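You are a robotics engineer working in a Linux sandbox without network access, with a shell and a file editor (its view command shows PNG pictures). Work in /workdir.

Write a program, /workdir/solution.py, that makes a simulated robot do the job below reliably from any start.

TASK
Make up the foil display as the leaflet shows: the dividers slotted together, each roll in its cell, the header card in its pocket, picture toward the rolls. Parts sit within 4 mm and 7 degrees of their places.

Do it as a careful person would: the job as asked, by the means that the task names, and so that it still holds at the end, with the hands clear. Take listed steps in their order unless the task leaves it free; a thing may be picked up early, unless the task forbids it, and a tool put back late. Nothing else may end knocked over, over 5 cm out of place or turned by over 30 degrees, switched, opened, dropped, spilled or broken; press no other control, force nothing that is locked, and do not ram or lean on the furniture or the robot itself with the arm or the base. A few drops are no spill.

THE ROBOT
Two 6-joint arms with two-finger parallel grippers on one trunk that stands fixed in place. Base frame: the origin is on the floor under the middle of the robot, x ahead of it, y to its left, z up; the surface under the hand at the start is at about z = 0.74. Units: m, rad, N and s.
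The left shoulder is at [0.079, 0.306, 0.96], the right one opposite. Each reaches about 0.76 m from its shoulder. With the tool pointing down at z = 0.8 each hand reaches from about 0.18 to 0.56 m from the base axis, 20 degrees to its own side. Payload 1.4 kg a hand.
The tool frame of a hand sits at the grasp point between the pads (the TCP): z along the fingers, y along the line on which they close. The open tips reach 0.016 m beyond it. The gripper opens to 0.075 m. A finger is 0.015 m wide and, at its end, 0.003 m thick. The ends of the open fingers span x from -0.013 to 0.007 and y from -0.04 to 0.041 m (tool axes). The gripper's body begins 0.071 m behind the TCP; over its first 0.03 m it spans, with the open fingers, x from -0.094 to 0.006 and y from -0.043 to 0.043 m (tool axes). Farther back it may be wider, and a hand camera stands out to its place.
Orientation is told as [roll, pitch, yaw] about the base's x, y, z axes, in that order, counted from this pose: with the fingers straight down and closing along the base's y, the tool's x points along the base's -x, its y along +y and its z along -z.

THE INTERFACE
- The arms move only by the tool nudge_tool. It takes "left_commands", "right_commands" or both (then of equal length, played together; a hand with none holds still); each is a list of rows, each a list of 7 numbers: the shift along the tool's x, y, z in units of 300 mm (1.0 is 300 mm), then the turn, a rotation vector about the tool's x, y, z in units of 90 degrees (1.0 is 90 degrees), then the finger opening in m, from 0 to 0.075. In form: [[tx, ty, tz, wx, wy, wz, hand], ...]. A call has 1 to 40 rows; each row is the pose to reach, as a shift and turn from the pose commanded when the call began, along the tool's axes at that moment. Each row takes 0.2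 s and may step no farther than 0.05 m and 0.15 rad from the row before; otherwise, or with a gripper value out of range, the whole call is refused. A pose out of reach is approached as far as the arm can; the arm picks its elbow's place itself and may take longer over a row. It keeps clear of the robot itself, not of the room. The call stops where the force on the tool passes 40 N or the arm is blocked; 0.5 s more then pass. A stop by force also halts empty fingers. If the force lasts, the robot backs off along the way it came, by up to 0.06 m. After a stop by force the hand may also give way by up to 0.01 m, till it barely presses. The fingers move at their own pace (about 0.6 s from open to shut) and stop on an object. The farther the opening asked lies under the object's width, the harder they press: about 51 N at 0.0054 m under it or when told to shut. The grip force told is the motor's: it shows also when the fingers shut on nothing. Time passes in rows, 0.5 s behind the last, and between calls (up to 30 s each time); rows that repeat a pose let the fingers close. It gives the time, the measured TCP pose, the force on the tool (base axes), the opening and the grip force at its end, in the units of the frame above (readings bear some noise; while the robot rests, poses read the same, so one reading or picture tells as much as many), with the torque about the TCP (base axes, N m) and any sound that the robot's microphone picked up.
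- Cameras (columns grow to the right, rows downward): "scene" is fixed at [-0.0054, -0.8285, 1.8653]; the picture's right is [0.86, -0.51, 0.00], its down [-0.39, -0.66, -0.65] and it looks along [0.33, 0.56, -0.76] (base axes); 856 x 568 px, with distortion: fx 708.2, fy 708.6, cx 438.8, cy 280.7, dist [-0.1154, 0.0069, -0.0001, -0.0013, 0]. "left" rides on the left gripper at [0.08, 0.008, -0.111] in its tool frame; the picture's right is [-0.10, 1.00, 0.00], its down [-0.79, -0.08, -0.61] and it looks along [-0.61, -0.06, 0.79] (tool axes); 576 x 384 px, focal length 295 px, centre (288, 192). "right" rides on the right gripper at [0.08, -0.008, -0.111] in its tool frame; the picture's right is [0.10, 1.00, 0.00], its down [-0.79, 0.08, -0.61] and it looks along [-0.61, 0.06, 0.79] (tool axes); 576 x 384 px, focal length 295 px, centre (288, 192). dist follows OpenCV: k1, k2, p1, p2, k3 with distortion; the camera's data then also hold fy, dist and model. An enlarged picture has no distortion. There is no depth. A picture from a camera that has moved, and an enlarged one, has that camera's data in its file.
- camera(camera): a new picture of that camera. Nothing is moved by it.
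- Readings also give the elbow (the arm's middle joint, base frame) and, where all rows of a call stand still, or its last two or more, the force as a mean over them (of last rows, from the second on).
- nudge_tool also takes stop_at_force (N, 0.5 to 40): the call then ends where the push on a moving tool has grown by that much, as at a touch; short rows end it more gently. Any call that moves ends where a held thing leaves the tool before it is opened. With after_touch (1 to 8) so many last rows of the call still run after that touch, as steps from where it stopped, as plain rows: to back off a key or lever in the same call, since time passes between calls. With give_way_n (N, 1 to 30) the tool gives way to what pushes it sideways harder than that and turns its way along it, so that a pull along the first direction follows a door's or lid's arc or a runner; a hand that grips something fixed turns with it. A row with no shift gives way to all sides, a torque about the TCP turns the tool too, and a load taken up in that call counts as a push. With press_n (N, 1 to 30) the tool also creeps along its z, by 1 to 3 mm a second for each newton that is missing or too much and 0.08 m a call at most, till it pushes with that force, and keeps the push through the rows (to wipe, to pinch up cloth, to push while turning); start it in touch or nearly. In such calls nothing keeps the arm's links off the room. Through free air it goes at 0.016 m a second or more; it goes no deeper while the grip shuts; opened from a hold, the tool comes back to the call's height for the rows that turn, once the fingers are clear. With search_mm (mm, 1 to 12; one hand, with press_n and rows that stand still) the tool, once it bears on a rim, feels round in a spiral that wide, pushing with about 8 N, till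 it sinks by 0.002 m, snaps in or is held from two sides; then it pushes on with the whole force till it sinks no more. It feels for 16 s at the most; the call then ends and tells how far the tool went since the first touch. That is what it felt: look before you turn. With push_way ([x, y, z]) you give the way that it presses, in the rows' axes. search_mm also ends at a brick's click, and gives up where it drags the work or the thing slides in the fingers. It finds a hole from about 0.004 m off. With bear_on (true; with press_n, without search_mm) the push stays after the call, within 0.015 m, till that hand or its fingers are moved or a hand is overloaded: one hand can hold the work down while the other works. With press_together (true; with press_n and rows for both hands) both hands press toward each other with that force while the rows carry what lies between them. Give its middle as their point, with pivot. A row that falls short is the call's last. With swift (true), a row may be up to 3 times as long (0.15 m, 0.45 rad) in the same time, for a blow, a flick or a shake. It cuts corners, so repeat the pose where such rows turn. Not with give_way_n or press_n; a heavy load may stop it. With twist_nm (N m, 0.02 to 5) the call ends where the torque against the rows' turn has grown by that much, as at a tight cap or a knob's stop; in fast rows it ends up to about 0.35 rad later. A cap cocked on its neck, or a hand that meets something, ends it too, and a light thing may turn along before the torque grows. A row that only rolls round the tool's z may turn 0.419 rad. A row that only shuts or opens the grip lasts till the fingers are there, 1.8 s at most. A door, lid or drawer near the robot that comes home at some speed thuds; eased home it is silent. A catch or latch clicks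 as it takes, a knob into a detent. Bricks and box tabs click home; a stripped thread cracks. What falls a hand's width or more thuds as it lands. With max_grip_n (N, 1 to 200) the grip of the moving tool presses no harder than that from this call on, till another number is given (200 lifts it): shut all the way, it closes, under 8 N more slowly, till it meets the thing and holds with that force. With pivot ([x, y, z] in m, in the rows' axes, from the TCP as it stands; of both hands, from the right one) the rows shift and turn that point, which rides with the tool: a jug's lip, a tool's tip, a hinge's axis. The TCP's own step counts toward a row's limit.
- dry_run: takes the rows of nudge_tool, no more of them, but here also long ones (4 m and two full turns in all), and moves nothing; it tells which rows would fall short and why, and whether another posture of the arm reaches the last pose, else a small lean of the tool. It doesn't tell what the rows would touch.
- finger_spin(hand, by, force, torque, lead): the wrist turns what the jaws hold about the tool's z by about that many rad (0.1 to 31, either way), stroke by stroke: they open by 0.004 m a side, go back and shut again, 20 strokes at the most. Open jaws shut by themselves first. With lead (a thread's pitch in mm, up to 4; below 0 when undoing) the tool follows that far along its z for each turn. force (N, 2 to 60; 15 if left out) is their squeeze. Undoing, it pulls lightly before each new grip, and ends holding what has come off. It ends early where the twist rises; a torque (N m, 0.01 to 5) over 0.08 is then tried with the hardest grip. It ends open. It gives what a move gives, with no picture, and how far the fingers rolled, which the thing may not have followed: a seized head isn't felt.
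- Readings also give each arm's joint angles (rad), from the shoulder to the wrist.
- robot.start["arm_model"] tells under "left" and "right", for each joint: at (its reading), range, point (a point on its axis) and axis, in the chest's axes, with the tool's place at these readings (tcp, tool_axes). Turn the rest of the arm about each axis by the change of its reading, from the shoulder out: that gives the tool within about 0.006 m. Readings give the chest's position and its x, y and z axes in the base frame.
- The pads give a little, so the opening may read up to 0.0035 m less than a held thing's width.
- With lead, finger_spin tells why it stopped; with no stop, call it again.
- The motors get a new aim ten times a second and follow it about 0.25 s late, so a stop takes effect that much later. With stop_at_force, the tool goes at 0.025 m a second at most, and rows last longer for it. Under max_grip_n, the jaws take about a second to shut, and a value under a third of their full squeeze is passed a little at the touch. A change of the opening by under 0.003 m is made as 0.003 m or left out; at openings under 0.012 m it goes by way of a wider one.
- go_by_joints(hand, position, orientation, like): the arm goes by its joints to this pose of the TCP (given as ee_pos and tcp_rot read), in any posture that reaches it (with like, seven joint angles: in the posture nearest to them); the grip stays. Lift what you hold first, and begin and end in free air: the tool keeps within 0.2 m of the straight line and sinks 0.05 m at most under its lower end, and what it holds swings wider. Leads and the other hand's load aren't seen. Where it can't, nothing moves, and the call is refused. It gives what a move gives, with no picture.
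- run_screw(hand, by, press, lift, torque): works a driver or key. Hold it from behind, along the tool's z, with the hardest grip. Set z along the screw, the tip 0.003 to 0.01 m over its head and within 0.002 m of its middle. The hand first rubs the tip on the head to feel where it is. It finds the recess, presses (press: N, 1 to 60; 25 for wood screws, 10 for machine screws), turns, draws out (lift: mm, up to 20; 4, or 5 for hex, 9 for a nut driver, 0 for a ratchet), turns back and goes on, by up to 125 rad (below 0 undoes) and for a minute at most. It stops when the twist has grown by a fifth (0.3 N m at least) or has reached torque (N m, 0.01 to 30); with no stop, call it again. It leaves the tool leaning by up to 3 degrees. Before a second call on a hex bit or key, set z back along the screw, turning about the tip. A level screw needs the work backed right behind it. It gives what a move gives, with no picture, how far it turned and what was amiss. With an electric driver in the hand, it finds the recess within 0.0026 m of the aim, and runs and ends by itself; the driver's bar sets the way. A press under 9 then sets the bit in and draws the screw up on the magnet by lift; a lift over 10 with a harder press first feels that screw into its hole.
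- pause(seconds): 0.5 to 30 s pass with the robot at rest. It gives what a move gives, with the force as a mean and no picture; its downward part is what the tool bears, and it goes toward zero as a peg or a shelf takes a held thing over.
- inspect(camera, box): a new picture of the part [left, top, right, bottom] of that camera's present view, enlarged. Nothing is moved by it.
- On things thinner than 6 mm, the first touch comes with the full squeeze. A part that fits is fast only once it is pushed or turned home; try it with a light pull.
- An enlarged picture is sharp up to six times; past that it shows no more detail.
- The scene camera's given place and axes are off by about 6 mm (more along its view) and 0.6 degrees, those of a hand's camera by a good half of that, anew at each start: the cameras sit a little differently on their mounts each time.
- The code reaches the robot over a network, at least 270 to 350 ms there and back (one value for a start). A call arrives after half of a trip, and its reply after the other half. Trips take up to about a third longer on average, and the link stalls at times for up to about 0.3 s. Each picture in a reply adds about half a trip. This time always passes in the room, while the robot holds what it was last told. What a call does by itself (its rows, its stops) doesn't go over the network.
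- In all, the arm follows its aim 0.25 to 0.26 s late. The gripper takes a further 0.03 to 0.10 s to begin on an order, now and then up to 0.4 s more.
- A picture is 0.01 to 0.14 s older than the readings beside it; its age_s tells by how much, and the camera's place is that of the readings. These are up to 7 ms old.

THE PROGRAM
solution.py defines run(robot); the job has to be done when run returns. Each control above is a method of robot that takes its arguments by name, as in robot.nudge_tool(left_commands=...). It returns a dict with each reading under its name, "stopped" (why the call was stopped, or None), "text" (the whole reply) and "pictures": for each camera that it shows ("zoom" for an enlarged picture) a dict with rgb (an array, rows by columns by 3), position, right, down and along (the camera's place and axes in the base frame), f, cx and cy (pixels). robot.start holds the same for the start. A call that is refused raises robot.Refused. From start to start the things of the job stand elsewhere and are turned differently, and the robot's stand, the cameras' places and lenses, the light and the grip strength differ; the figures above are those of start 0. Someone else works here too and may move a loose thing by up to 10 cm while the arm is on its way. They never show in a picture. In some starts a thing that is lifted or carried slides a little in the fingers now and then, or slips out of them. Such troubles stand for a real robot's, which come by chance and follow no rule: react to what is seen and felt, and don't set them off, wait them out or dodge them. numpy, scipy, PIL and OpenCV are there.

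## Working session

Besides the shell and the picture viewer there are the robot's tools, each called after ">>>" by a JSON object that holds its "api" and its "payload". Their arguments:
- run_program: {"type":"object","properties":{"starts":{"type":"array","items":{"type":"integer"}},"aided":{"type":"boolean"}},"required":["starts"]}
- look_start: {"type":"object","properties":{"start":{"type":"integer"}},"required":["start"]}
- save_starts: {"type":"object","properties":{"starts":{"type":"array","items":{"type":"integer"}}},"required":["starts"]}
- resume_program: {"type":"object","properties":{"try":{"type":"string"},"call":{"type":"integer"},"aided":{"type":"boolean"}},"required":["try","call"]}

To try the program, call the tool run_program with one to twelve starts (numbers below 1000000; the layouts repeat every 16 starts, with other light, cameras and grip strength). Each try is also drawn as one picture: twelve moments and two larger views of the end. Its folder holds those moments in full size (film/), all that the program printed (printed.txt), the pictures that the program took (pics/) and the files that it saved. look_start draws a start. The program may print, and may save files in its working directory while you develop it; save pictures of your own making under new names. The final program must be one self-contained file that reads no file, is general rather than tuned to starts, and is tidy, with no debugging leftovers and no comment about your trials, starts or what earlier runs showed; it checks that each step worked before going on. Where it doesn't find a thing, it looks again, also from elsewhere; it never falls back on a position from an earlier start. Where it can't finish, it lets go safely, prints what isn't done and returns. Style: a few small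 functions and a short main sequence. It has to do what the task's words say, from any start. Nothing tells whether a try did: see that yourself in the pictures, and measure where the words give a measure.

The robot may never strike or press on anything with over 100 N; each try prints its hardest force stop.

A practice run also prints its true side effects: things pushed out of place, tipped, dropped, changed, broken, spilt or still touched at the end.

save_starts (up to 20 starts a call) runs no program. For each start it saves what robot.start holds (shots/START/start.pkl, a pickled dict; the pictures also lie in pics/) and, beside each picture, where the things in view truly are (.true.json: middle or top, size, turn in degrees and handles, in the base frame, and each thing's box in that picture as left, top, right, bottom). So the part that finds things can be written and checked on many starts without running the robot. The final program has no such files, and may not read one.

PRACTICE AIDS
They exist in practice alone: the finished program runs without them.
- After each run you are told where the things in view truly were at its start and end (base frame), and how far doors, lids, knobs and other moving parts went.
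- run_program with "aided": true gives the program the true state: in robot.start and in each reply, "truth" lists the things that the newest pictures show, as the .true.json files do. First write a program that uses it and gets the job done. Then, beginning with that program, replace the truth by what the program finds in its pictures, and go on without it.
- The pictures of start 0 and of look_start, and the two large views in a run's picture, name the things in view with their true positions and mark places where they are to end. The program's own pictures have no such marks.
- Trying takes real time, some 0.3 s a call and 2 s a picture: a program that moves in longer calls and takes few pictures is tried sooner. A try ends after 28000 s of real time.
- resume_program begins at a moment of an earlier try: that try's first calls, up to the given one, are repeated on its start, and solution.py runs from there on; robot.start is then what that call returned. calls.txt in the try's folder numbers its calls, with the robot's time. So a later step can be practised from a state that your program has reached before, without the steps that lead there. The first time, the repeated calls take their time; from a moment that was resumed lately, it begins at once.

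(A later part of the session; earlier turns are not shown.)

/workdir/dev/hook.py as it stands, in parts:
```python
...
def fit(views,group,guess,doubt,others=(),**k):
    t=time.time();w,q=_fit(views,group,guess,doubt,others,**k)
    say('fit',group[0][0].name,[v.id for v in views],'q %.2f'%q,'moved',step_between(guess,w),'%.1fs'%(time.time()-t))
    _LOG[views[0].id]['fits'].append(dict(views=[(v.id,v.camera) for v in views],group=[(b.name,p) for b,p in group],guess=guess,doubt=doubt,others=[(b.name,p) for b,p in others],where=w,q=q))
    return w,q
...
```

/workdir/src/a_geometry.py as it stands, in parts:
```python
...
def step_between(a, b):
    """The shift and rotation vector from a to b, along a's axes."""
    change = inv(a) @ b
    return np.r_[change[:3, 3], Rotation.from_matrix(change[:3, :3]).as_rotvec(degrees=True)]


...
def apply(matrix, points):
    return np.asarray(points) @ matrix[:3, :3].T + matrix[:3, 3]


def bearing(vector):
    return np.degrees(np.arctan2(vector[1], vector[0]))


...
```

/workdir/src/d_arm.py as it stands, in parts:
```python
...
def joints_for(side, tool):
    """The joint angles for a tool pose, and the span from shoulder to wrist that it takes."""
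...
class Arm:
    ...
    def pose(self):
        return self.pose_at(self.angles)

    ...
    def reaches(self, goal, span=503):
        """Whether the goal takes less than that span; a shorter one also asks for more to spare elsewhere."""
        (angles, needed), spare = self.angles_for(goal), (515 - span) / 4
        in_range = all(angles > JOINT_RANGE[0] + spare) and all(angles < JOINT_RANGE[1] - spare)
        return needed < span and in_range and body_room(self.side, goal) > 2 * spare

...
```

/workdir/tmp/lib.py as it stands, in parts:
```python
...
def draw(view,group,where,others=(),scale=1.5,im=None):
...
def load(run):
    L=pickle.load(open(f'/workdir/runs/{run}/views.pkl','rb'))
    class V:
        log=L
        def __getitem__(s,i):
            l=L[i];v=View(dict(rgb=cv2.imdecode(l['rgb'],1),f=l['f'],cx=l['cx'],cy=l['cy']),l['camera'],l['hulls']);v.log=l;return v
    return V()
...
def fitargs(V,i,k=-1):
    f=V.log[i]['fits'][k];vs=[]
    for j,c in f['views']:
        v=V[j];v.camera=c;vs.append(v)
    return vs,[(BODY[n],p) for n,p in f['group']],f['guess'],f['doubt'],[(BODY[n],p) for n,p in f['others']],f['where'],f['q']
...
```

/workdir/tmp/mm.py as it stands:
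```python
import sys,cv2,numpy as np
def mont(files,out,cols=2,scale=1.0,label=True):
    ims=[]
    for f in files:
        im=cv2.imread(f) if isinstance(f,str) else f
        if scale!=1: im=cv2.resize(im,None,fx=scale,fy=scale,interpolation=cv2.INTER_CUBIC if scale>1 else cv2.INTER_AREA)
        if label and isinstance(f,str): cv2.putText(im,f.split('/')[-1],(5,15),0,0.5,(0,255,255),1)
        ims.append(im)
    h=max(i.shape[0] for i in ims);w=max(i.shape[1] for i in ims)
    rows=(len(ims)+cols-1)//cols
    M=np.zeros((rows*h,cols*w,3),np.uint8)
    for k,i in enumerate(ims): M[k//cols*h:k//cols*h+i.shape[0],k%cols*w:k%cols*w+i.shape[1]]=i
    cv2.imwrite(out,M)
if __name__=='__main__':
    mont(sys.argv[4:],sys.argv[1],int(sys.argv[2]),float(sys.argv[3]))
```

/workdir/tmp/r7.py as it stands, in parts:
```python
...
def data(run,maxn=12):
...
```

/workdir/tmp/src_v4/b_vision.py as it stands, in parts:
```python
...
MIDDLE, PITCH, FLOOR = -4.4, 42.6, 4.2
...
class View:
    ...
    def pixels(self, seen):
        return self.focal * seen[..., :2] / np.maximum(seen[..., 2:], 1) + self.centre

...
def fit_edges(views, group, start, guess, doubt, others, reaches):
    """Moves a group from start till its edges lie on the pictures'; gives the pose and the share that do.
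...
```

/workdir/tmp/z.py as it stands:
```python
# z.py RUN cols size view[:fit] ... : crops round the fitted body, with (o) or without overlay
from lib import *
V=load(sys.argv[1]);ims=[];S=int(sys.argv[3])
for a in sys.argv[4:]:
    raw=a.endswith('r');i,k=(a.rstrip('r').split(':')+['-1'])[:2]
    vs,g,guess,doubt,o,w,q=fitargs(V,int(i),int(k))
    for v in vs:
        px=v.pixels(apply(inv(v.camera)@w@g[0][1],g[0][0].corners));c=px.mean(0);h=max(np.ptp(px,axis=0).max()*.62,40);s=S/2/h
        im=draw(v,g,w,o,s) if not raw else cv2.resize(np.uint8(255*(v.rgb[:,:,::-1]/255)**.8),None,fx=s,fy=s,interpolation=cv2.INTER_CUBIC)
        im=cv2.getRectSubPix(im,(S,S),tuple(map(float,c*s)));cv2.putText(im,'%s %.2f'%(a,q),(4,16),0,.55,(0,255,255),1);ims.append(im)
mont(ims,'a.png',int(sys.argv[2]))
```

```bash
cd /workdir; for r in runs/039_start* runs/040_start*; do echo $r; grep 'lead header card' $r/log.txt | sed 's/  */ /g; s/\[ /[/g' | awk 'NR==1||NR==2{print} END{print; print NR}' | cut -c1-130; done
```

```text
runs/039_start25
[546] lead header card 55 [-4.5 -13.3 8.5 -1.6 1. -1.4] grip [1. 0. 3.6 0.1 0.2 -1.5] F 10.7
[550] lead header card 55 [-1.3 -3.3 -9.7 -1.2 0.6 -0.7] grip [0. 0.4 2.3 -0. 0.3 -1.9] F -0.4
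[574] lead header card -1 [0.2 0.8 0.8 0.2 0. -0.8] grip [1.1 1.5 2.9 0. 0.2 -2.8] F 0.1
8
runs/039_start28
[700] lead header card 55 [0.2 -1.6 2.1 -0.3 0.1 -0.4] grip [0.6 -0.2 1.7 -0.1 0. -0.3] F 0.4
[704] lead header card 47 [-1.6 2. 1.4 -0.2 -0.1 0.2] grip [-0.1 -0. 2.2 -0.2 -0.1 -0.2] F -0.6
[720] lead header card -1 [-0.8 0.4 1.3 -0.2 -0. 0.1] grip [0.6 1.3 2.8 -0.3 -0.1 -0.5] F -0.5
6
runs/039_start29
[527] lead header card 55 [-1.3 -6.1 -9.4 -1. 1.3 -0.7] grip [1.4 -1.2 -3.5 0.2 0.5 -1. ] F 0.0
[531] lead header card 55 [-1.9 -0.2 0.9 0.4 0.1 0. ] grip [-0.6 -0.3 -2.6 0.3 0.5 -0.5] F 0.2
[551] lead header card -1 [-0.4 0.6 1.3 0.2 0.2 0.1] grip [-0.5 1.2 -2.7 0.3 0.4 -0.8] F -0.2
7
runs/039_start30

0
runs/039_start31

0
runs/039_start32
[653] lead header card 55 [-5.3 -7.2 -11.2 0.1 0.9 -0.9] grip [-1.1 -1.1 -3.5 1. -0.5 -0.4] F 0.8
[657] lead header card 47 [-1.3 2.9 1.1 0.2 0.2 0.3] grip [-1.2 -0.8 -2.9 1.1 -0.5 -0.4] F -0.5
[735] lead header card -1 [0.1 0.3 2.6 -0.1 0.1 0.1] grip [-0.9 1.1 -2.2 1.1 -0.7 -0.5] F 0.9
21
runs/040_start30

0
runs/040_start31

0
runs/040_start33
[714] lead header card 55 [-19. -11.2 -14.7 -1.9 2. -1.7] grip [-13.3 -6.5 -8.1 -1. 0.8 -1.8] F 0.6
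[718] lead header card 47 [-0.5 3.4 0.4 1.9 0.1 -1.1] grip [-12.1 -2.7 -8.2 1.1 0.5 -2.9] F 0.2
[1105] lead header card -1 [1.3 1.5 2.8 0.2 0. -1.2] grip [-17.9 1.9 -4.7 0.2 6. -4.5] F 2.1
86
runs/040_start34
[555] lead header card 55 [-8.6 -5.1 -5.1 -1.4 0.4 -0.7] grip [-7.2 -0.3 0.5 -0.3 -0. -0.7] F -0.2
[559] lead header card 55 [-0.6 -0.1 -0.2 0.1 0. -0.3] grip [-6.7 -0.3 0.4 -0.1 -0.1 -1.1] F 1.6
[591] lead header card -1 [-0.5 0.4 0.2 0. -0.1 -0.2] grip [-5.7 2.2 2.1 -0.7 2. -1.9] F -0.8
10
runs/040_start36

0
runs/040_start38

0
runs/040_start41
[620] lead header card 55 [-1. -1.6 15. -0.2 -0.4 -1.2] grip [3.3 -0.6 1. -0.1 -0.2 -1.2] F -1.2
[624] lead header card 47 [-3.9 -2.2 -3.3 -0.9 0.8 -0.6] grip [1.5 0.9 0.5 -0.2 0.2 -1.7] F -0.1
[710] lead header card -1 [0.8 0.5 0.7 0.1 -0.3 -0.9] grip [1.8 0.4 0.7 -0.9 0.1 -2.7] F 0.2
23
runs/040_start43
[613] lead header card 55 [-4.7 -6.5 -3.8 -2.2 0.1 -0. ] grip [-1.9 -2. 0.8 -1.2 -0.4 0. ] F 0.5
[617] lead header card 55 [-0.9 0.8 0.7 -0. 0. 0.8] grip [-2.6 -1.6 1.8 -1.3 -0.5 0.5] F 0.4
[633] lead header card -1 [-0.1 0.5 0.9 0.2 -0.2 -0.3] grip [-2.3 -0.1 1.4 -1.1 -0.6 0.1] F -0.9
6
```

```bash
cd /workdir/tmp; cat > s1.py <<'E'
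from lib import *
np.set_printoptions(precision=1,suppress=True,linewidth=170)
run=sys.argv[1];S=pickle.load(open(f'/workdir/runs/{run}/states.pkl','rb'))
for c in map(int,sys.argv[2:]):
    s=S[c];o,m,sl,op,cmd=s['arms']['left'];j,sp=joints_for(1,cmd)
    print(c,cmd[:3,3],j,'span %.0f'%sp,'box',s['things']['box'][1][:3,3],'%.1f'%bearing(s['things']['box'][1][:,0]))
E
python3 s1.py 040_start33 714 718 722 727 731 735 739 743 747 751 755 759 763 767 1105; python3 s1.py 039_start28 700 704 720; python3 s1.py 040_start41 620 624 710; head -c 1500 ../runs/040_start33/calls.txt; sed -n '725,745p' ../runs/040_start33/calls.txt | cut -c1-200
```

```text
714 [518.6  27.5 923.2] [ 29.   58.6  30.1  73.5  74.2 -44.1] span 511 box [450.2  16.5 742.1] 13.9
718 [517.1  11.3 930.4] [ 30.7  55.2  35.4  67.8  75.1 -40.9] span 507 box [450.2  16.5 742.1] 13.9
722 [518.2  11.5 929.5] [ 30.2  58.9  28.5  72.1  74.  -39.7] span 512 box [450.2  16.5 742.1] 13.9
727 [526.   15.9 929.5] [ 28.6  65.9  14.8  79.1  71.3 -41.2] span 516 box [450.2  16.5 742.1] 13.9
731 [529.7  14.5 930.5] [ 28.4  65.9  14.8  78.2  70.7 -41.3] span 516 box [450.2  16.5 742.1] 13.9
735 [531.4  13.8 931.1] [ 28.4  65.9  14.8  77.7  70.7 -41.4] span 516 box [450.2  16.5 742.1] 13.9
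739 [532.6  14.3 931.3] [ 28.3  65.9  14.8  77.5  70.8 -41.2] span 516 box [450.2  16.5 742.1] 13.9
743 [521.3  10.6 923.6] [ 29.3  57.6  32.7  68.6  71.1 -40.8] span 509 box [450.2  16.5 742.1] 13.9
747 [518.2  11.  930.1] [ 29.4  53.5  39.3  64.7  71.  -40.3] span 503 box [450.2  16.5 742.1] 13.9
751 [517.   12.8 929.6] [ 29.1  52.3  41.7  63.3  70.6 -39.9] span 501 box [450.2  16.5 742.1] 13.9
755 [516.7  13.8 928.7] [ 29.   52.2  42.1  63.1  70.4 -39.6] span 500 box [450.2  16.5 742.1] 13.9
759 [520.7  15.  912. ] [ 28.7  52.9  44.6  60.3  70.5 -39.9] span 498 box [450.2  16.5 742.1] 13.9
763 [521.8  17.  908.2] [ 28.7  52.4  46.3  58.9  71.5 -39.6] span 496 box [450.2  16.5 742.1] 13.9
767 [521.3  19.4 897.3] [ 28.1  49.2  55.   51.7  70.2 -39.4] span 483 box [450.2  16.5 742.1] 13.9
1105 [520.   23.9 876.3] [ 26.7  45.5  67.8  39.3  67.3 -36.1] span 460 box [454.8  12.4 739.4] 16.7
700 [527.1 110.6 922.5] [ 20.7  55.2  35.8  76.8  75.5 -44.8] span 507 box [458.6  85.1 742.3] 19.7
704 [517.  107.5 912.3] [ 21.6  49.8  48.   69.2  76.  -43.7] span 493 box [458.6  85.1 742.3] 19.7
720 [520.1 111.5 862.9] [ 19.8  47.2  64.5  53.2  71.9 -45.5] span 466 box [458.6  85.1 742.3] 19.7
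620 [462.   19.2 937.1] [ 34.1  54.4  33.6  84.7  74.1 -64.8] span 509 box [392.4  34.8 742.5] -11.9
624 [451.7  20.3 914.2] [ 34.8  47.8  50.9  73.2  74.8 -62.9] span 489 box [392.4  34.8 742.5] -11.9
710 [454.5  24.4 866.6] [ 32.9  45.3  66.5  57.9  71.1 -62.3] span 463 box [392.4  34.8 742.5] -11.9
1 3.6 s nudge_tool
2 3.9 s dry_run
3 6.9 s nudge_tool
4 7.2 s camera
5 8.3 s dry_run
6 10.6 s nudge_tool
7 10.9 s inspect
8 11.5 s dry_run
9 14.8 s nudge_tool
10 15.1 s inspect
11 15.7 s dry_run
12 17.8 s nudge_tool
13 18.1 s inspect
14 18.7 s dry_run
15 21.9 s nudge_tool
16 22.2 s inspect
17 22.9 s dry_run
18 25.7 s nudge_tool
19 26.0 s inspect
20 26.6 s dry_run
21 30.1 s nudge_tool
22 30.4 s inspect
23 31.1 s dry_run
24 33.3 s nudge_tool
25 33.6 s inspect
26 38.0 s nudge_tool
27 38.4 s dry_run
28 42.0 s nudge_tool
29 42.3 s camera
30 43.6 s dry_run
31 45.6 s nudge_tool
32 45.9 s inspect
33 46.6 s dry_run
34 49.9 s nudge_tool
35 50.2 s inspect
36 50.9 s dry_run
37 52.8 s nudge_tool
38 53.1 s inspect
39 53.8 s dry_run
40 57.1 s nudge_tool
41 57.4 s inspect
42 58.2 s dry_run
43 61.0 s nudge_tool
44 61.3 s inspect
45 62.1 s dry_run
46 65.5 s nudge_tool
47 65.9 s inspect
48 66.7 s dry_run
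49 68.9 s nudge_tool
50 69.2 s inspect
51 70.4 s dry_run
52 74.2 s nudge_tool
53 74.5 s camera
54 78.9 s nudge_tool
55 79.2 s dry_run
56 81.8 s nudge_tool
57 82.2 s camera
58 82.7 s dry_run
59 85.3 s nudge_tool
60 85.7 s camera
61 86.2 s dry_run
62 89.5 s nudge_tool
63 89.8 s camera
64 92.1 s nudge_tool
65 99.1 s nudge_tool
66 100.8 s nudge_tool
67 101.1 s camera
68 103.8 s nudge_tool
69 106.8 s nudge_tool
70 108.9 s nudge_tool
71 112.9 s nudge_tool
72 114.1 s nudge_tool
73 116.0 s nudge_tool
74 117.4 s nudge_tool
75 119.4 s nudge_tool
76 119.7 s dry_run
77 124.2 s nudge_tool
78 124.5 s inspect725 1407.5 s inspect
726 1413.8 s nudge_tool
727 1414.2 s inspect
728 1422.4 s nudge_tool
729 1422.7 s inspect
730 1429.0 s nudge_tool
731 1429.3 s inspect
732 1437.6 s nudge_tool
733 1437.9 s inspect
734 1444.4 s nudge_tool
735 1444.7 s inspect
736 1452.7 s nudge_tool
737 1453.0 s inspect
738 1459.6 s nudge_tool
739 1459.9 s inspect
740 1467.9 s nudge_tool
741 1468.2 s inspect
742 1474.6 s nudge_tool
743 1474.9 s inspect
744 1483.4 s nudge_tool
745 1483.7 s inspect
```

```bash
cd /workdir/tmp; python3 r7.py 040_start33 039_start25 039_start28 039_start29 039_start32 040_start34 040_start41 040_start43; python3 z.py 040_start33 2 620 294 294r; cat p7.out | tail -8
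```

```text
040_start33 12 err [-0.31 -0.03 -1.81 -3.46] [0.5  0.44 0.45 0.66] box z,roll,pitch side/front [-1.21  0.85  0.84  3.1   0.25  0.56] [0.14 0.04 0.1  0.5  0.06 0.39]
039_start25 8 err [ 0.26  0.43 -0.61 -1.31] [0.63 0.33 0.67 0.42] box z,roll,pitch side/front [-1.69  0.14  0.35  2.68  0.3   0.47] [0.22 0.05 0.14 0.37 0.07 0.14]
039_start28 6 err [-0.71  0.72 -0.19  0.28] [0.31 0.18 0.4  0.18] box z,roll,pitch side/front [-2.39 -0.18 -0.62  0.94  0.37 -0.24] [0.26 0.06 0.04 0.7  0.07 0.07]
039_start29 7 err [-0.1   0.45 -0.19 -0.87] [0.29 0.44 0.43 0.15] box z,roll,pitch side/front [-1.88 -0.12  0.06  0.61  0.44  0.08] [0.11 0.01 0.08 0.29 0.06 0.03]
039_start32 12 err [ 0.68 -1.1   1.16 -0.7 ] [0.32 0.65 0.4  0.23] box z,roll,pitch side/front [-3.07 -0.34  0.54  0.36 -0.55  0.98] [0.21 0.06 0.07 0.31 0.03 0.07]
040_start34 10 err [-0.46  0.97 -1.36 -1.15] [0.48 0.55 0.41 0.44] box z,roll,pitch side/front [-0.44  0.48 -0.34  3.28  0.48  0.1 ] [0.4  0.02 0.12 0.33 0.04 0.04]
040_start41 12 err [-0.54  0.74 -0.69 -1.95] [0.43 0.36 0.7  0.35] box z,roll,pitch side/front [-0.1   0.26  0.41  2.9   0.4   0.29] [0.42 0.06 0.11 0.76 0.18 0.11]
040_start43 6 err [-0.91  2.37 -1.21 -0.02] [0.36 0.35 0.43 0.21] box z,roll,pitch side/front [-3.05  0.27 -1.19  1.3   0.86 -0.56] [0.37 0.13 0.15 0.68 0.04 0.1 ]
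5 pull 60 t25  | [532  51]>[462  41] 31 l y65 t10 room 10 | [620  35]>[460  45] 31 l y65 t25 room 10 | [621  60]>[461  40] 31 l y65 t25 room 10
6 pull 80 t25  | [436  20]>[396  50] -9 l y65 t25 room 10 | [421 108]>[411 108] -14 l y65 t25 room 10 | [426 109]>[416 119] -14 l y-65 t25 room 10
7 pull 70 t25  | [469  37]>[429  77] 4 l y65 t25 room 10 | [525 107]>[445  97] 9 l y65 t25 room 10 | [555  62]>[465  62] 29 l y65 t25 room 10
8 pull 0 t25  | [451  -9]>[411  21] 6 l y65 t25 room 10 | [439  80]>[419  80] -4 l y-65 t25 room 10 | [539   9]>[459  49] 26 l y65 t25 room 10
9 pull 0 t10  | [447 -25]>[367  35] 5 l y65 t10 room 10 | [490  53]>[390  83] -5 l y-65 t18 room 10 | [450  64]>[390  84] -5 l y-65 t18 room 10
10 pull 70 t25  | [528 -66]>[438  14] 24 l y65 t25 room 10 | [615 -44]>[435   5] 24 r y-65 t25 room 10 | [617 -64]>[437   5] 29 r y-65 t25 room 10
11 pull 40 t25  | [510  69]>[450  69] 18 l y65 t25 room 10 | [583 121]>[443 101] 8 l y65 t25 room 10 | [590 108]>[450  98] 13 l y65 t25 room 10
12 pull 90 t25  | [474   5]>[434  15] 20 l y65 t25 room 10 | [500  91]>[460  81] 20 l y65 t25 room 10 | [523  79]>[463  69] 25 l y65 t25 room 10
```

View /workdir/tmp/a.png

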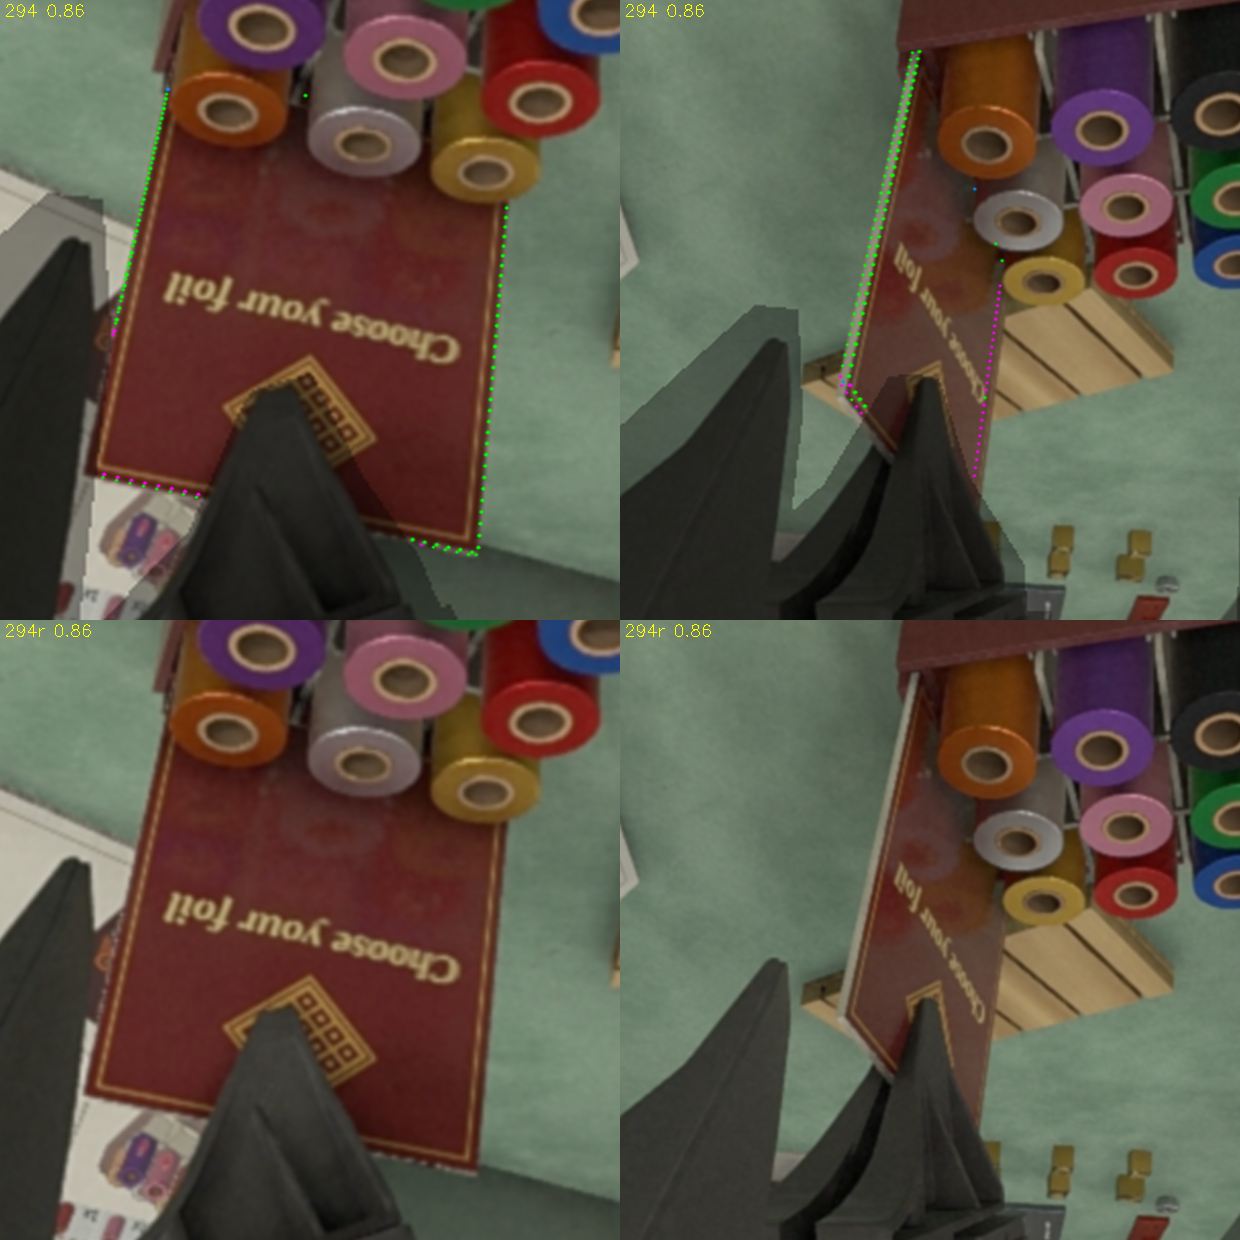

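```bash
cd /workdir; cat src/b_vision.py; cat tmp/lib.py
```

```text
# ---------------------------------------------------------------- shapes

# The colour of each paint on top faces and on upright faces. The rolls come in the leaflet's order.
PAINTS = {
    "table": ((85, 115, 90), (85, 115, 90)),
    "maroon": ((115, 55, 58), (57, 33, 25)),
    "cream": ((165, 165, 140), (96, 99, 80)),
    "wood": ((135, 124, 79), (66, 60, 33)),
    "ring": ((130, 108, 66), (130, 108, 66)),
    "hole": ((35, 25, 12), (35, 25, 12)),
    "gold": ((121, 107, 37), (80, 80, 22)),
    "silver": ((163, 166, 156), (108, 110, 102)),
    "orange": ((116, 66, 22), (80, 48, 8)),
    "red": ((142, 30, 24), (75, 18, 14)),
    "pink": ((132, 91, 94), (90, 64, 65)),
    "purple": ((71, 44, 90), (42, 25, 55)),
    "blue": ((29, 67, 135), (12, 45, 80)),
    "green": ((25, 105, 40), (12, 65, 22)),
    "black": ((26, 27, 22), (10, 14, 10)),
}


def features(rgb):
    """Log colour, and a fourth channel that tells the green mat from warm things."""
    log = np.log(np.asarray(rgb, np.float32) + 8)
    return np.concatenate([log, 3 * np.clip(log[..., 1:2] - log[..., :1], 0, 0.17)], -1)


LOOKS = features(list(PAINTS.values()))
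COLOURS = list(PAINTS)[-9:]


class Body:
    """A rigid thing of painted blocks (paint, x0, x1, y0, y1, z0, z1), or of upright cylinders."""

    def __init__(self, name, blocks, is_round=False):
        self.name, self.is_round = name, is_round
        self.paint = np.array([list(PAINTS).index(block[0]) for block in blocks])
        spans = np.sort(np.reshape([block[1:] for block in blocks], (-1, 3, 2)).astype(float))
        self.low, self.high = spans[..., 0], spans[..., 1]
        self.corners = corners(*np.c_[self.low.min(0), self.high.max(0)].ravel())
        self.middle = self.corners.mean(0)
        self.points, self.tangents = self.rims() if is_round else self.block_edges()
        self.holder, self.place = None, None

    @property
    def pose(self):
        """Its pose in the base frame; place counts from the body or arm that holds it."""
        return self.place if self.holder is None else self.holder.pose @ self.place

    def put(self, where, holder=None):
        self.holder = holder
        self.place = where if holder is None else inv(holder.pose) @ where

    def block_edges(self):
        points, tangents = [], []
        for low, high in zip(self.low, self.high):
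            for axis, ends in itertools.product(range(3), itertools.product((0.0, 1.0), repeat=2)):
                count = round((high - low)[axis] / 4)
                for share in (np.arange(count) + 0.5) / max(count, 1):
                    points.append(low + np.insert(ends, axis, share) * (high - low))
                    tangents.append(np.eye(3)[axis])
        return np.array(points), np.array(tangents)

    def rims(self):
        points = []
        for (radius, _, top), bottom in zip(self.high, self.low[:, 2]):
            angles = np.linspace(0, 2 * np.pi, round(2.5 * radius), endpoint=False)
            points += [(radius * np.cos(angle), radius * np.sin(angle), z) for angle in angles for z in (bottom, top)]
        return np.array(points), np.cross([0, 0, 1], points) / norm(np.array(points)[:, :2], axis=1, keepdims=True)

    def edges(self, eye):
        """Points on its edges, with a cylinder's outline as seen from eye, and their directions."""
        if not self.is_round:
            return self.points, self.tangents
        radius, _, height = self.high[0]
        half = np.arccos(min(1, radius / norm(eye[:2])))
        outline = [(radius * np.cos(angle), radius * np.sin(angle), z)
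                   for angle in np.arctan2(eye[1], eye[0]) + np.array([-half, half])
                   for z in np.arange(2, height, 3)]
        upward = np.tile([0, 0, 1], (len(outline), 1))
        return np.vstack([self.points, outline]), np.vstack([self.tangents, upward])

    def cast(self, eye, rays):
        """For rays in its own frame: how far each goes, the paint hit and whether on a side."""
        rays = np.where(np.abs(rays) < 1e-9, 1e-9, rays)[:, None]
        first, second = (self.low - eye) / rays, (self.high - eye) / rays
        enter, leave = np.minimum(first, second), np.maximum(first, second)
        if self.is_round:
            square = (rays[..., :2] ** 2).sum(2)
            nearest = -(rays[..., :2] @ eye[:2]) / square
            inside = nearest ** 2 - (eye[:2] @ eye[:2] - self.high[:, 0] ** 2) / square
            half = np.sign(inside) * np.sqrt(np.abs(inside))
            enter[..., :2], leave[..., :2] = (nearest - half)[..., None], (nearest + half)[..., None]
        depth = enter.max(2)
        depth[(depth >= leave.min(2)) | (depth < 0)] = np.inf
        ray, block = np.arange(len(depth)), depth.argmin(1)
        return depth[ray, block], self.paint[block], enter[ray, block].argmax(1) != 2

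    def distance(self, points):
        """How far the nearest of these points (base frame) is from it."""
        local = apply(inv(self.pose), points)[:, None]
        outside = np.maximum(self.low - local, local - self.high)
        if self.is_round:
            outside[..., 0], outside[..., 1] = norm(local[..., :2], axis=2) - self.high[:, 0], -np.inf
        return (norm(np.maximum(outside, 0), axis=2) + np.minimum(outside.max(2), 0)).min()


MIDDLE, PITCH, FLOOR = -4.4, 42.6, 4.2


def make_box():
    """x runs from its front to the pocket, y to its left."""
    blocks = [("maroon", -71, -67.2, -66.5, 66.5, 0, 36), ("maroon", 58.5, 62.4, -62.7, 62.7, 0, 36),
              ("maroon", 67.3, 71.1, -62.7, 62.7, 0, 43.5), ("cream", -67.2, 58.5, -62.7, 62.7, 0, FLOOR)]
    for side in (-1, 1):
        blocks.append(("maroon", -67.2, 71, side * 62.7, side * 66.5, 0, 36))
        for x, way in itertools.product((MIDDLE - PITCH / 2, MIDDLE + PITCH / 2), (-1, 1)):
            blocks.append(("cream", x + 2 * way, x + 5 * way, side * 58.7, side * 62.7, FLOOR, 34))
    return Body("box", blocks)


def make_rest():
    """x runs from the first divider to the header card."""
    walls = [-110] + [x + way for x in range(-90, 91, 45) for way in (-2, 2)] + [110]
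    lands = [("wood", x0, x1, -50, 50, 6, 18) for x0, x1 in zip(walls[::2], walls[1::2])]
    return Body("rest", lands + [("wood", -110, 110, -50, 50, 0, 6)])


def make_divider(name, slots_up):
    solid, slotted = ((0, 20), (20, 40)) if slots_up else ((20, 40), (0, 20))
    teeth = [("cream", x0, x1, -1.5, 1.5, *slotted) for x0, x1 in ((-62, -23), (-19.6, 19.6), (23, 62))]
    return Body(name, teeth + [("cream", -62, 62, -1.5, 1.5, *solid)])


def make_card():
    """Its picture faces -y."""
    return Body("header card", [("maroon", -61.5, 61.5, -1.5, -1.2, 0, 150),
                                ("cream", -61.5, 61.5, -1.2, 1.5, 0, 150)])


def make_roll(colour):
    tubes = ((colour, 18.4, 1.2), (colour, 17.2, 0.04), ("ring", 9.5, 0.02), ("hole", 7.2, 0))
    return Body(colour + " roll", [(paint, -r, r, -r, r, inset, 64 - inset) for paint, r, inset in tubes], True)


# ---------------------------------------------------------------- seeing

class View:
    """A picture with its camera's pose; free marks the pixels that no hand covers."""

    def __init__(self, picture, camera, hulls):
        self.camera, self.focal = camera, picture["f"]
        self.centre = np.array([picture["cx"], picture["cy"]]) - 0.5
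        self.rgb = cv2.GaussianBlur(picture["rgb"].astype(np.float32), (0, 0), 0.7)
        self.features = features(self.rgb)
        self.free = np.ones(self.rgb.shape[:2], np.float32)
        for hull in hulls:
            seen = apply(inv(camera), hull)
            if seen[:, 2].min() > 10:
                cv2.fillConvexPoly(self.free, cv2.convexHull(np.int32(self.pixels(seen))), 0)

    def pixels(self, seen):
        return self.focal * seen[..., :2] / np.maximum(seen[..., 2:], 1) + self.centre

    def rays(self, pixels):
        flat = (pixels - self.centre) / self.focal
        return np.concatenate([flat, np.ones_like(flat[..., :1])], -1)


def sample(image, pixels):
    return cv2.remap(image, pixels.astype(np.float32), None, cv2.INTER_LINEAR)


def render(camera, rays, scene):
    """Depth, paint and side along rays of a camera, for a scene of (body, pose) on the table."""
    nearest = [np.full(len(rays), np.inf), np.zeros(len(rays), int), np.zeros(len(rays), int)]
    for body, where in scene:
        local = inv(where) @ camera
        hit = body.cast(local[:3, 3], rays @ local[:3, :3].T)
        closer = hit[0] < nearest[0]
        nearest = [np.where(closer, new, old) for new, old in zip(hit, nearest)]
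    return nearest


def edge_weights(contrast, by_hue):
    """The mix of the features that should rise across edges of that contrast."""
    on_mat = np.abs(contrast[:, 3:]) > 0.4
    grey = contrast[:, :3].mean(1, keepdims=True)
    hue = contrast[:, :3] - grey
    is_vivid = norm(hue, axis=1, keepdims=True) > 0.25
    colour = hue + 0.4 * grey * ~(is_vivid & (by_hue | on_mat))
    colour *= (is_vivid | ~on_mat) / norm(colour, axis=1, keepdims=True)
    return np.c_[colour, np.sign(contrast[:, 3:]) * on_mat]


def visible_edges(view, group, where, others):
    """The edge points of a group of bodies that the view should show.

    Gives the points, their pixels, their normals, the weights by which to find them, and
    which of them part two paints and so are sure to show in any light.
    """
    local = inv(view.camera) @ where
    points, tangents = [], []
    for body, place in group:
        own_points, own_tangents = body.edges(inv(local @ place)[:3, 3])
        points.append(apply(place, own_points))
        tangents.append(own_tangents @ place[:3, :3].T)
    points, tangents = np.vstack(points), np.vstack(tangents)
    scene = [(body, where @ place) for body, place in group] + others
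    seen = apply(local, points)
    pixels = view.pixels(seen)
    along = view.pixels(apply(local, points + tangents)) - pixels
    keep = sample(view.free, pixels[None])[0] > 0.99
    keep &= norm(along, axis=1) * seen[:, 2] > 0.25 * view.focal
    keep[keep] = render(view.camera, seen[keep], scene)[0] > 0.998
    points, pixels, along = points[keep], pixels[keep], along[keep]
    normals = along[:, ::-1] * [1, -1] / norm(along, axis=1, keepdims=True)
    before, after = (tuple(render(view.camera, view.rays(pixels + way * normals), scene)[1:]) for way in (-1.2, 1.2))
    contrast = LOOKS[after] - LOOKS[before]
    keep = norm(contrast, axis=1) > 0.22
    mirrors = [(paint == list(PAINTS).index("silver")) & (side == 1) for paint, side in (before, after)]
    sure = (before[0] != after[0]) & ~mirrors[0] & ~mirrors[1]
    return points[keep], pixels[keep], normals[keep], edge_weights(contrast[keep], group[0][0].is_round), sure[keep]


def match_edges(view, pixels, normals, weights, reach):
    """How far along its normal each edge is found, and whether it is found at all."""
    steps = np.arange(-reach - 2, reach + 2.1, 0.5)
    line = pixels[:, None] + steps[:, None] * normals[:, None]
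    profile = (sample(view.features, line) * weights[:, None]).sum(2)
    profile[sample(view.free, line) < 0.99] = np.nan
    rise = profile[:, 4:] - profile[:, :-4]
    peaks = np.where((rise[:, 1:-1] >= rise[:, :-2]) & (rise[:, 1:-1] > rise[:, 2:]), rise[:, 1:-1], 0)
    best = (np.minimum(peaks, 0.35) * np.exp(-0.8 * (steps[3:-3] / reach) ** 2)).argmax(1)
    offsets, near = steps[3:-3][best], np.arange(-2.5, 2.6, 0.5)
    for _ in range(2):
        rgb = sample(view.rgb, pixels[:, None] + (offsets[:, None] + near)[..., None] * normals[:, None])
        jump = rgb[:, -2] - rgb[:, 1]
        slope = np.maximum((np.diff(rgb, axis=1) * jump[:, None]).sum(2), 0) ** 2 + 1e-9
        offsets = offsets + (slope * (near[1:] - 0.25)).sum(1) / slope.sum(1)
    return offsets, peaks[np.arange(len(best)), best] > 0.06


def fit_edges(views, group, start, guess, doubt, others, reaches):
    """Moves a group from start till its edges lie on the pictures'; gives the pose and the share that do.

    doubt is how far the pose may be from guess, along and about each of its axes.
    """
    where, prior, share = start, np.diag(1.0 / np.square(doubt)), 0
    for reach in reaches:
        found, counts, expected = [], [], 0
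        for view in views:
            points, pixels, normals, weights, sure = visible_edges(view, group, where, others)
            if len(points):
                offsets, ok = match_edges(view, pixels, normals, weights, reach)
                found.append((view, points[ok], pixels[ok] + (offsets[:, None] * normals)[ok], normals[ok]))
                worth = np.where(sure, 1, 0.15)
                counts.append(worth[ok])
                expected += worth.sum()
        if expected < 15:
            return where, 0
        for scale in np.maximum(0.6, reach * 0.5 * 0.7 ** np.arange(6)):
            slopes, misses, leeway = [], [], []
            for view, points, targets, normals in found:
                local = inv(view.camera) @ where
                seen = apply(local, points)
                slope = np.c_[normals, -(normals * seen[:, :2]).sum(1) / seen[:, 2]]
                slope = slope * view.focal / seen[:, 2:] @ local[:3, :3]
                slopes.append(np.c_[slope, np.radians(np.cross(points, slope))])
                misses.append(((targets - view.pixels(seen)) * normals).sum(1))
                leeway.append(np.maximum(1.2, 0.7 * view.focal / seen[:, 2]))
            slopes, misses = np.vstack(slopes), np.concatenate(misses)
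            weighted = slopes.T * 0.2 / (max(1, scale) * (1 + (misses / scale) ** 2)) ** 2
            pull = weighted @ misses + prior @ step_between(where, guess)
            where = where @ from_step(np.linalg.solve(weighted @ slopes + prior, pull))
        share = (np.abs(misses) < np.concatenate(leeway)) @ np.concatenate(counts) / expected
    return where, share


def fit(views, group, guess, doubt, others=(), enough=0.75, tries=8):
    """The best of several edge fits, begun around the guess and around the best so far."""
    random, best, best_share = np.random.default_rng(0), guess, 0
    for attempt in range(tries):
        start = (best if attempt % 2 else guess) @ from_step(random.normal(0, doubt) * 0.5 * (attempt > 0))
        where, share = fit_edges(views, group, start, guess, doubt, list(others), (20, 12, 7, 4, 3))
        if share > best_share:
            best, best_share = where, share
        if best_share > enough:
            break
    return best, best_share

import sys,glob,pickle,time
sys.path[:0]=['/workdir/tmp']
for f in sorted(glob.glob('/workdir/src/[a-y]_*.py')): exec(compile(open(f).read(),f,'exec'))
from mm import mont
np.set_printoptions(precision=2,suppress=True,linewidth=170)
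def draw(view,group,where,others=(),scale=1.5,im=None):
    if im is None:
        im=cv2.resize(np.uint8(255*(view.rgb[:,:,::-1]/255*(.6+.4*view.free[...,None]))**.8),None,fx=scale,fy=scale,interpolation=cv2.INTER_CUBIC)
    P,uv,n,dc,sure=visible_edges(view,group,where,list(others))
    if len(P):
        off,ok=match_edges(view,uv,n,dc,3)
        for p,o,k,u in zip(uv,off,ok,sure):
            cv2.circle(im,tuple(np.int32(((p+.5)*scale-.5)*16)),16,(0,255,0) if k and abs(o)<1.2 else (255,0,255) if u else (255,150,0),-1,cv2.LINE_AA,4)
    return im
def true_pose(t): return pose(t['centre'][0]*1e3,t['centre'][1]*1e3,TABLE,t['yaw']+90)
def load(run):
    L=pickle.load(open(f'/workdir/runs/{run}/views.pkl','rb'))
    class V:
        log=L
        def __getitem__(s,i):
            l=L[i];v=View(dict(rgb=cv2.imdecode(l['rgb'],1),f=l['f'],cx=l['cx'],cy=l['cy']),l['camera'],l['hulls']);v.log=l;return v
    return V()
BODY={b.name:b for b in [make_box(),make_rest(),make_card()]+[make_divider(f'divider {i+1}',i<2) for i in range(4)]+[make_roll(c) for c in COLOURS]}
def fitargs(V,i,k=-1):
    f=V.log[i]['fits'][k];vs=[]
    for j,c in f['views']:
        v=V[j];v.camera=c;vs.append(v)
    return vs,[(BODY[n],p) for n,p in f['group']],f['guess'],f['doubt'],[(BODY[n],p) for n,p in f['others']],f['where'],f['q']
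def show(V,i,k=-1,scale=1.3):
    vs,g,guess,doubt,o,w,q=fitargs(V,i,k);ims=[]
    for v in vs:
        im=draw(v,g,w,o,scale);cv2.putText(im,'%d %s %.2f'%(i,g[0][0].name,q),(4,16),0,.55,(0,255,255),1);ims.append(im)
    return ims
```

```bash
cd /workdir/tmp; cat > c1.py <<'E'
from lib import *
V=load(sys.argv[1]);ims=[]
i=int(sys.argv[2])
vs,g,guess,doubt,o,w,q=fitargs(V,i,-1);P=g[0][1]
print('logged',q,[n.name for n,_ in o])
for dy in(0,1,2,3,4,5):
    st=w@P@pose(61.5)@pose(yaw=dy)@pose(-61.5)@inv(P)
    for reaches in((20,12,7,4,3),(7,4,3)):
        w2,q2=fit_edges(vs,g,st,guess,doubt,o,reaches)
        print(dy,reaches[0],'%.2f'%q2,step_between(w@P,w2@P))
st=w@P@pose(61.5)@pose(yaw=3.5)@pose(-61.5)@inv(P)
w2,q2=fit_edges(vs,g,st,guess,doubt,o,(7,4,3))
for ww in(w,w2):
  for v in vs:
    px=v.pixels(apply(inv(v.camera)@w@P,g[0][0].corners));c=px.mean(0);h=max(np.ptp(px,axis=0).max()*.62,40);S=600;s=S/2/h
    ims.append(cv2.getRectSubPix(draw(v,g,ww,o,s),(S,S),tuple(map(float,c*s))));print(s,v.focal)
mont(ims,'a.png',2)
E
python3 c1.py 040_start33 294
```

```text
logged 0.8594152570852471 ['box', 'rest', 'divider 1', 'divider 2', 'divider 3', 'divider 4', 'gold roll', 'silver roll', 'orange roll', 'red roll', 'pink roll', 'purple roll', 'blue roll', 'green roll', 'black roll']
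0 20 0.86 [ 0.01 -0.02 -0.06 -0.01 -0.01  0.01]
0 7 0.86 [ 0.01 -0.02 -0.09 -0.01 -0.01  0.01]
1 20 0.86 [ 0.02 -0.02 -0.1  -0.01 -0.02  0.01]
1 7 0.87 [ 0.    0.02 -0.04 -0.   -0.01 -0.01]
2 20 0.86 [-0.01 -0.03  0.04 -0.    0.01  0.02]
2 7 0.86 [ 0.01 -0.01 -0.06 -0.   -0.01  0.01]
3 20 0.86 [ 0.01 -0.02 -0.09 -0.01 -0.01  0.01]
3 7 0.86 [ 0.    0.02 -0.04  0.   -0.   -0.01]
4 20 0.86 [ 0.   -0.02 -0.02 -0.    0.    0.01]
4 7 0.86 [ 0.02  0.01 -0.07 -0.   -0.02 -0.  ]
5 20 0.86 [ 0.01 -0.03 -0.03 -0.01 -0.    0.01]
5 7 0.86 [-0.03  0.01  0.23  0.03  0.03  0.03]
2.7647400663119175 451.2
1.9738568460504746 473.9
2.7647400663119175 451.2
1.9738568460504746 473.9
```

View /workdir/tmp/a.png

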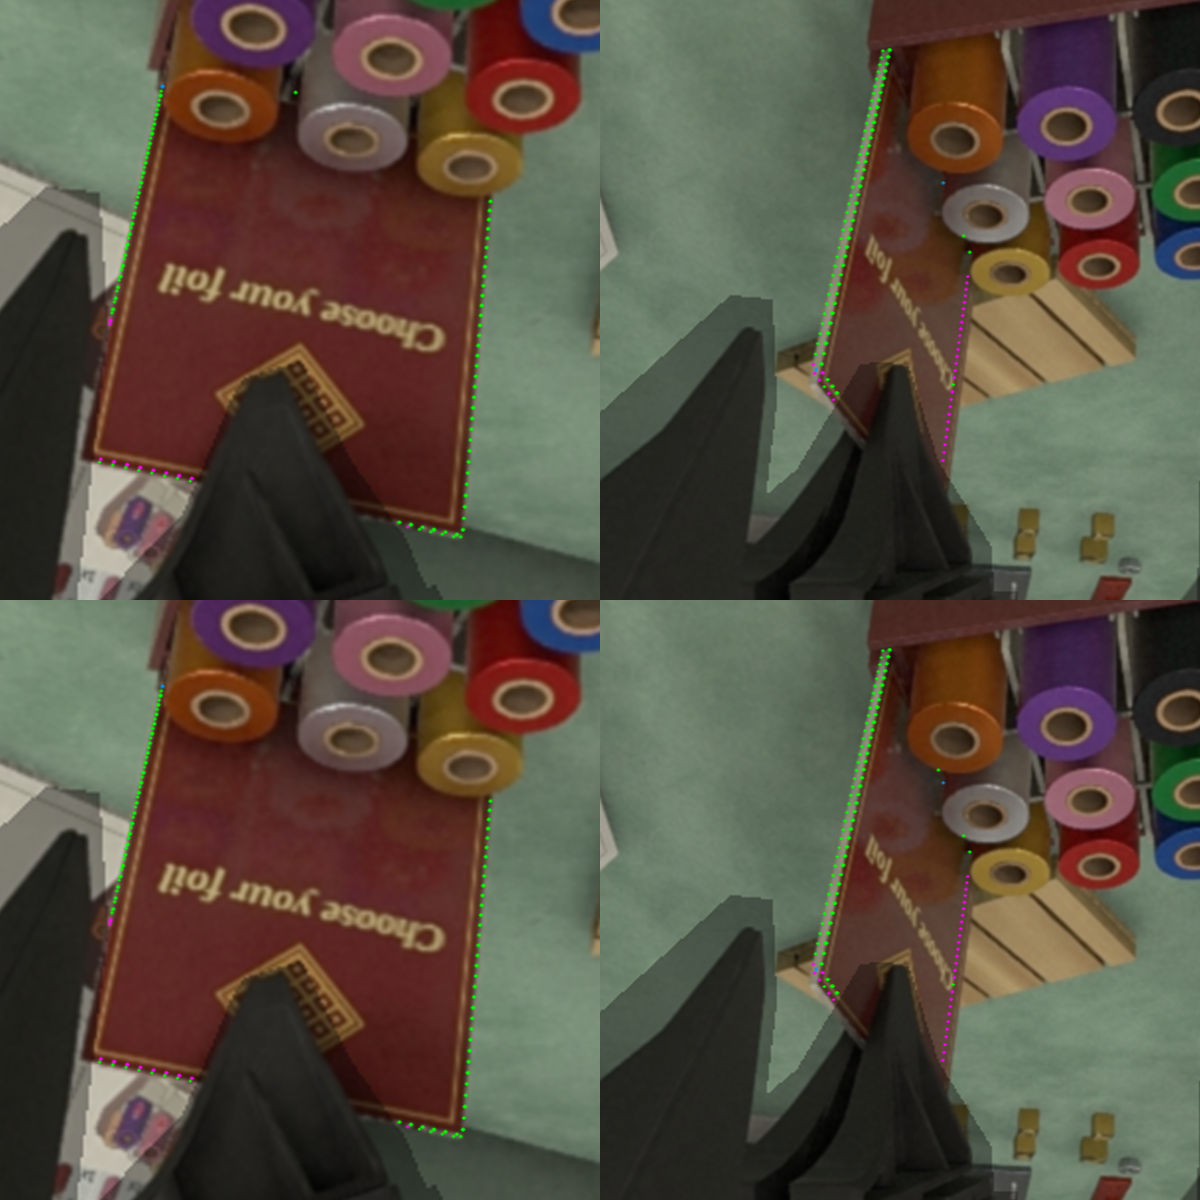

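```bash
cd /workdir/tmp; cat > c2.py <<'E'
from lib import *
from r7 import data
def side_of(vs,W):
    return sorted(vs,key=lambda v:abs(apply(inv(W),v.camera[:3,3])[1]))
def v1(vs,g,guess,doubt,o,w):
    s,f=side_of(vs,w@g[0][1])
    return fit([s],g,w,(.01,1.5,.01,1.5,.01,1.5),o,enough=.92,tries=5)
def v2(vs,g,guess,doubt,o,w):
    s,f=side_of(vs,w@g[0][1])
    for _ in range(2):
        w,q=fit([s],g,w,(.01,1.5,.01,1.5,.01,1.5),o,enough=.92,tries=3)
        w,q2=fit([f],g,w,(3,.01,3,.01,2,.01),o,enough=.92,tries=3)
    return w,q
for run in sys.argv[1:]:
    E={}
    for V,ids,t,yaw,z in data(run,8):
        vs,g,guess,doubt,o,w,q=fitargs(V,ids[0]);box=[p for b,p in o if b.name=='box'][0]
        for n,fn in(('v0',None),('v1',v1),('v2',v2)):
            w2,q2=(w,q) if fn is None else fn(vs,g,guess,doubt,o,w)
            est=inv(box@pose(64.8,0,FLOOR,yaw=-90))@w2@g[0][1]
            E.setdefault(n,[]).append(np.r_[apply(est,[0,0,75])-t,step_between(np.eye(4),est)[5]-yaw,q2])
    for n,e in E.items(): print(run,n,np.mean(e,0),np.std(e,0),flush=True)
E
(python3 c2.py 040_start33 039_start25 039_start28 039_start29 > c2a.out &) ; python3 c2.py 039_start32 040_start34 040_start41 040_start43; sleep 5; cat c2a.out; tail -3 p7.out
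```

```text
039_start32 v0 [ 0.66 -1.11  0.96 -0.7   0.92] [0.29 0.76 0.17 0.26 0.01]
039_start32 v1 [ 0.66 -1.14  0.96 -0.68  0.88] [0.29 0.79 0.17 0.27 0.03]
039_start32 v2 [ 0.69 -1.16  1.02 -0.68  0.87] [0.34 0.82 0.38 0.27 0.03]
040_start34 v0 [-0.41  0.72 -1.36 -1.25  0.91] [0.32 0.24 0.44 0.35 0.01]
040_start34 v1 [-0.4  -0.31 -1.37 -0.3   0.95] [0.31 0.28 0.44 0.3  0.02]
040_start34 v2 [-0.2  -0.44 -0.99 -0.22  0.95] [0.28 0.32 0.54 0.31 0.01]
040_start41 v0 [-0.52  0.86 -0.58 -1.97  0.87] [0.42 0.36 0.62 0.39 0.02]
040_start41 v1 [-0.49 -0.42 -0.58 -0.79  0.87] [0.42 0.51 0.61 0.23 0.04]
040_start41 v2 [-0.47 -0.52 -0.42 -0.69  0.88] [0.45 0.51 0.49 0.23 0.04]
040_start43 v0 [-0.91  2.37 -1.21 -0.02  0.92] [0.36 0.35 0.43 0.21 0.01]
040_start43 v1 [-0.92  2.03 -1.21  0.32  0.88] [0.36 0.51 0.42 0.25 0.02]
040_start43 v2 [-0.81  1.97 -1.04  0.35  0.88] [0.38 0.56 0.56 0.27 0.03]
040_start33 v0 [-0.39  0.07 -1.77 -3.5   0.82] [0.55 0.47 0.27 0.79 0.05]
040_start33 v1 [-0.2  -1.38 -1.78 -2.46  0.86] [0.64 0.89 0.28 0.97 0.07]
040_start33 v2 [ 0.53 -2.09 -0.7  -2.11  0.88] [0.92 0.85 0.81 0.77 0.06]
039_start25 v0 [ 0.26  0.43 -0.61 -1.31  0.91] [0.63 0.33 0.67 0.42 0.01]
039_start25 v1 [ 0.31 -0.8  -0.6  -0.19  0.94] [0.62 0.33 0.67 0.51 0.02]
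039_start25 v2 [ 0.36 -0.92 -0.25 -0.08  0.94] [0.59 0.33 0.56 0.49 0.02]
039_start28 v0 [-0.71  0.72 -0.19  0.28  0.94] [0.31 0.18 0.4  0.18 0.02]
039_start28 v1 [-0.71  0.61 -0.19  0.39  0.93] [0.31 0.21 0.4  0.14 0.01]
039_start28 v2 [-0.65  0.58 -0.19  0.39  0.93] [0.32 0.22 0.47 0.14 0.02]
039_start29 v0 [-0.1   0.45 -0.19 -0.87  0.95] [0.29 0.44 0.43 0.15 0.01]
039_start29 v1 [-0.09  0.23 -0.19 -0.66  0.95] [0.29 0.44 0.43 0.17 0.01]
039_start29 v2 [-0.04  0.2  -0.18 -0.64  0.94] [0.29 0.44 0.44 0.17 0.01]
13 pull 110 t25  | [513 -10]>[433  50] 11 l y-65 t25 room 10 | [578  51]>[458  31] 31 l y-65 t25 room 10 | [571 -78]>[461  31] 31 r y-65 t25 room 10
14 pull 70 t0  | [578  12]>[378 112] -2 l y65 t18 room 10 | [614  94]>[374 104] 3 l y-65 t18 room 10 | [600  99]>[380 109] -2 l y-65 t18 room 10
15 pull 100 t20  | [444 -84]>[394 -14] 20 l y-65 t25 room 10 | [464   3]>[404  43] 5 l y65 t25 room 10 | [459   4]>[409  54] 5 l y65 t25 room 10
```

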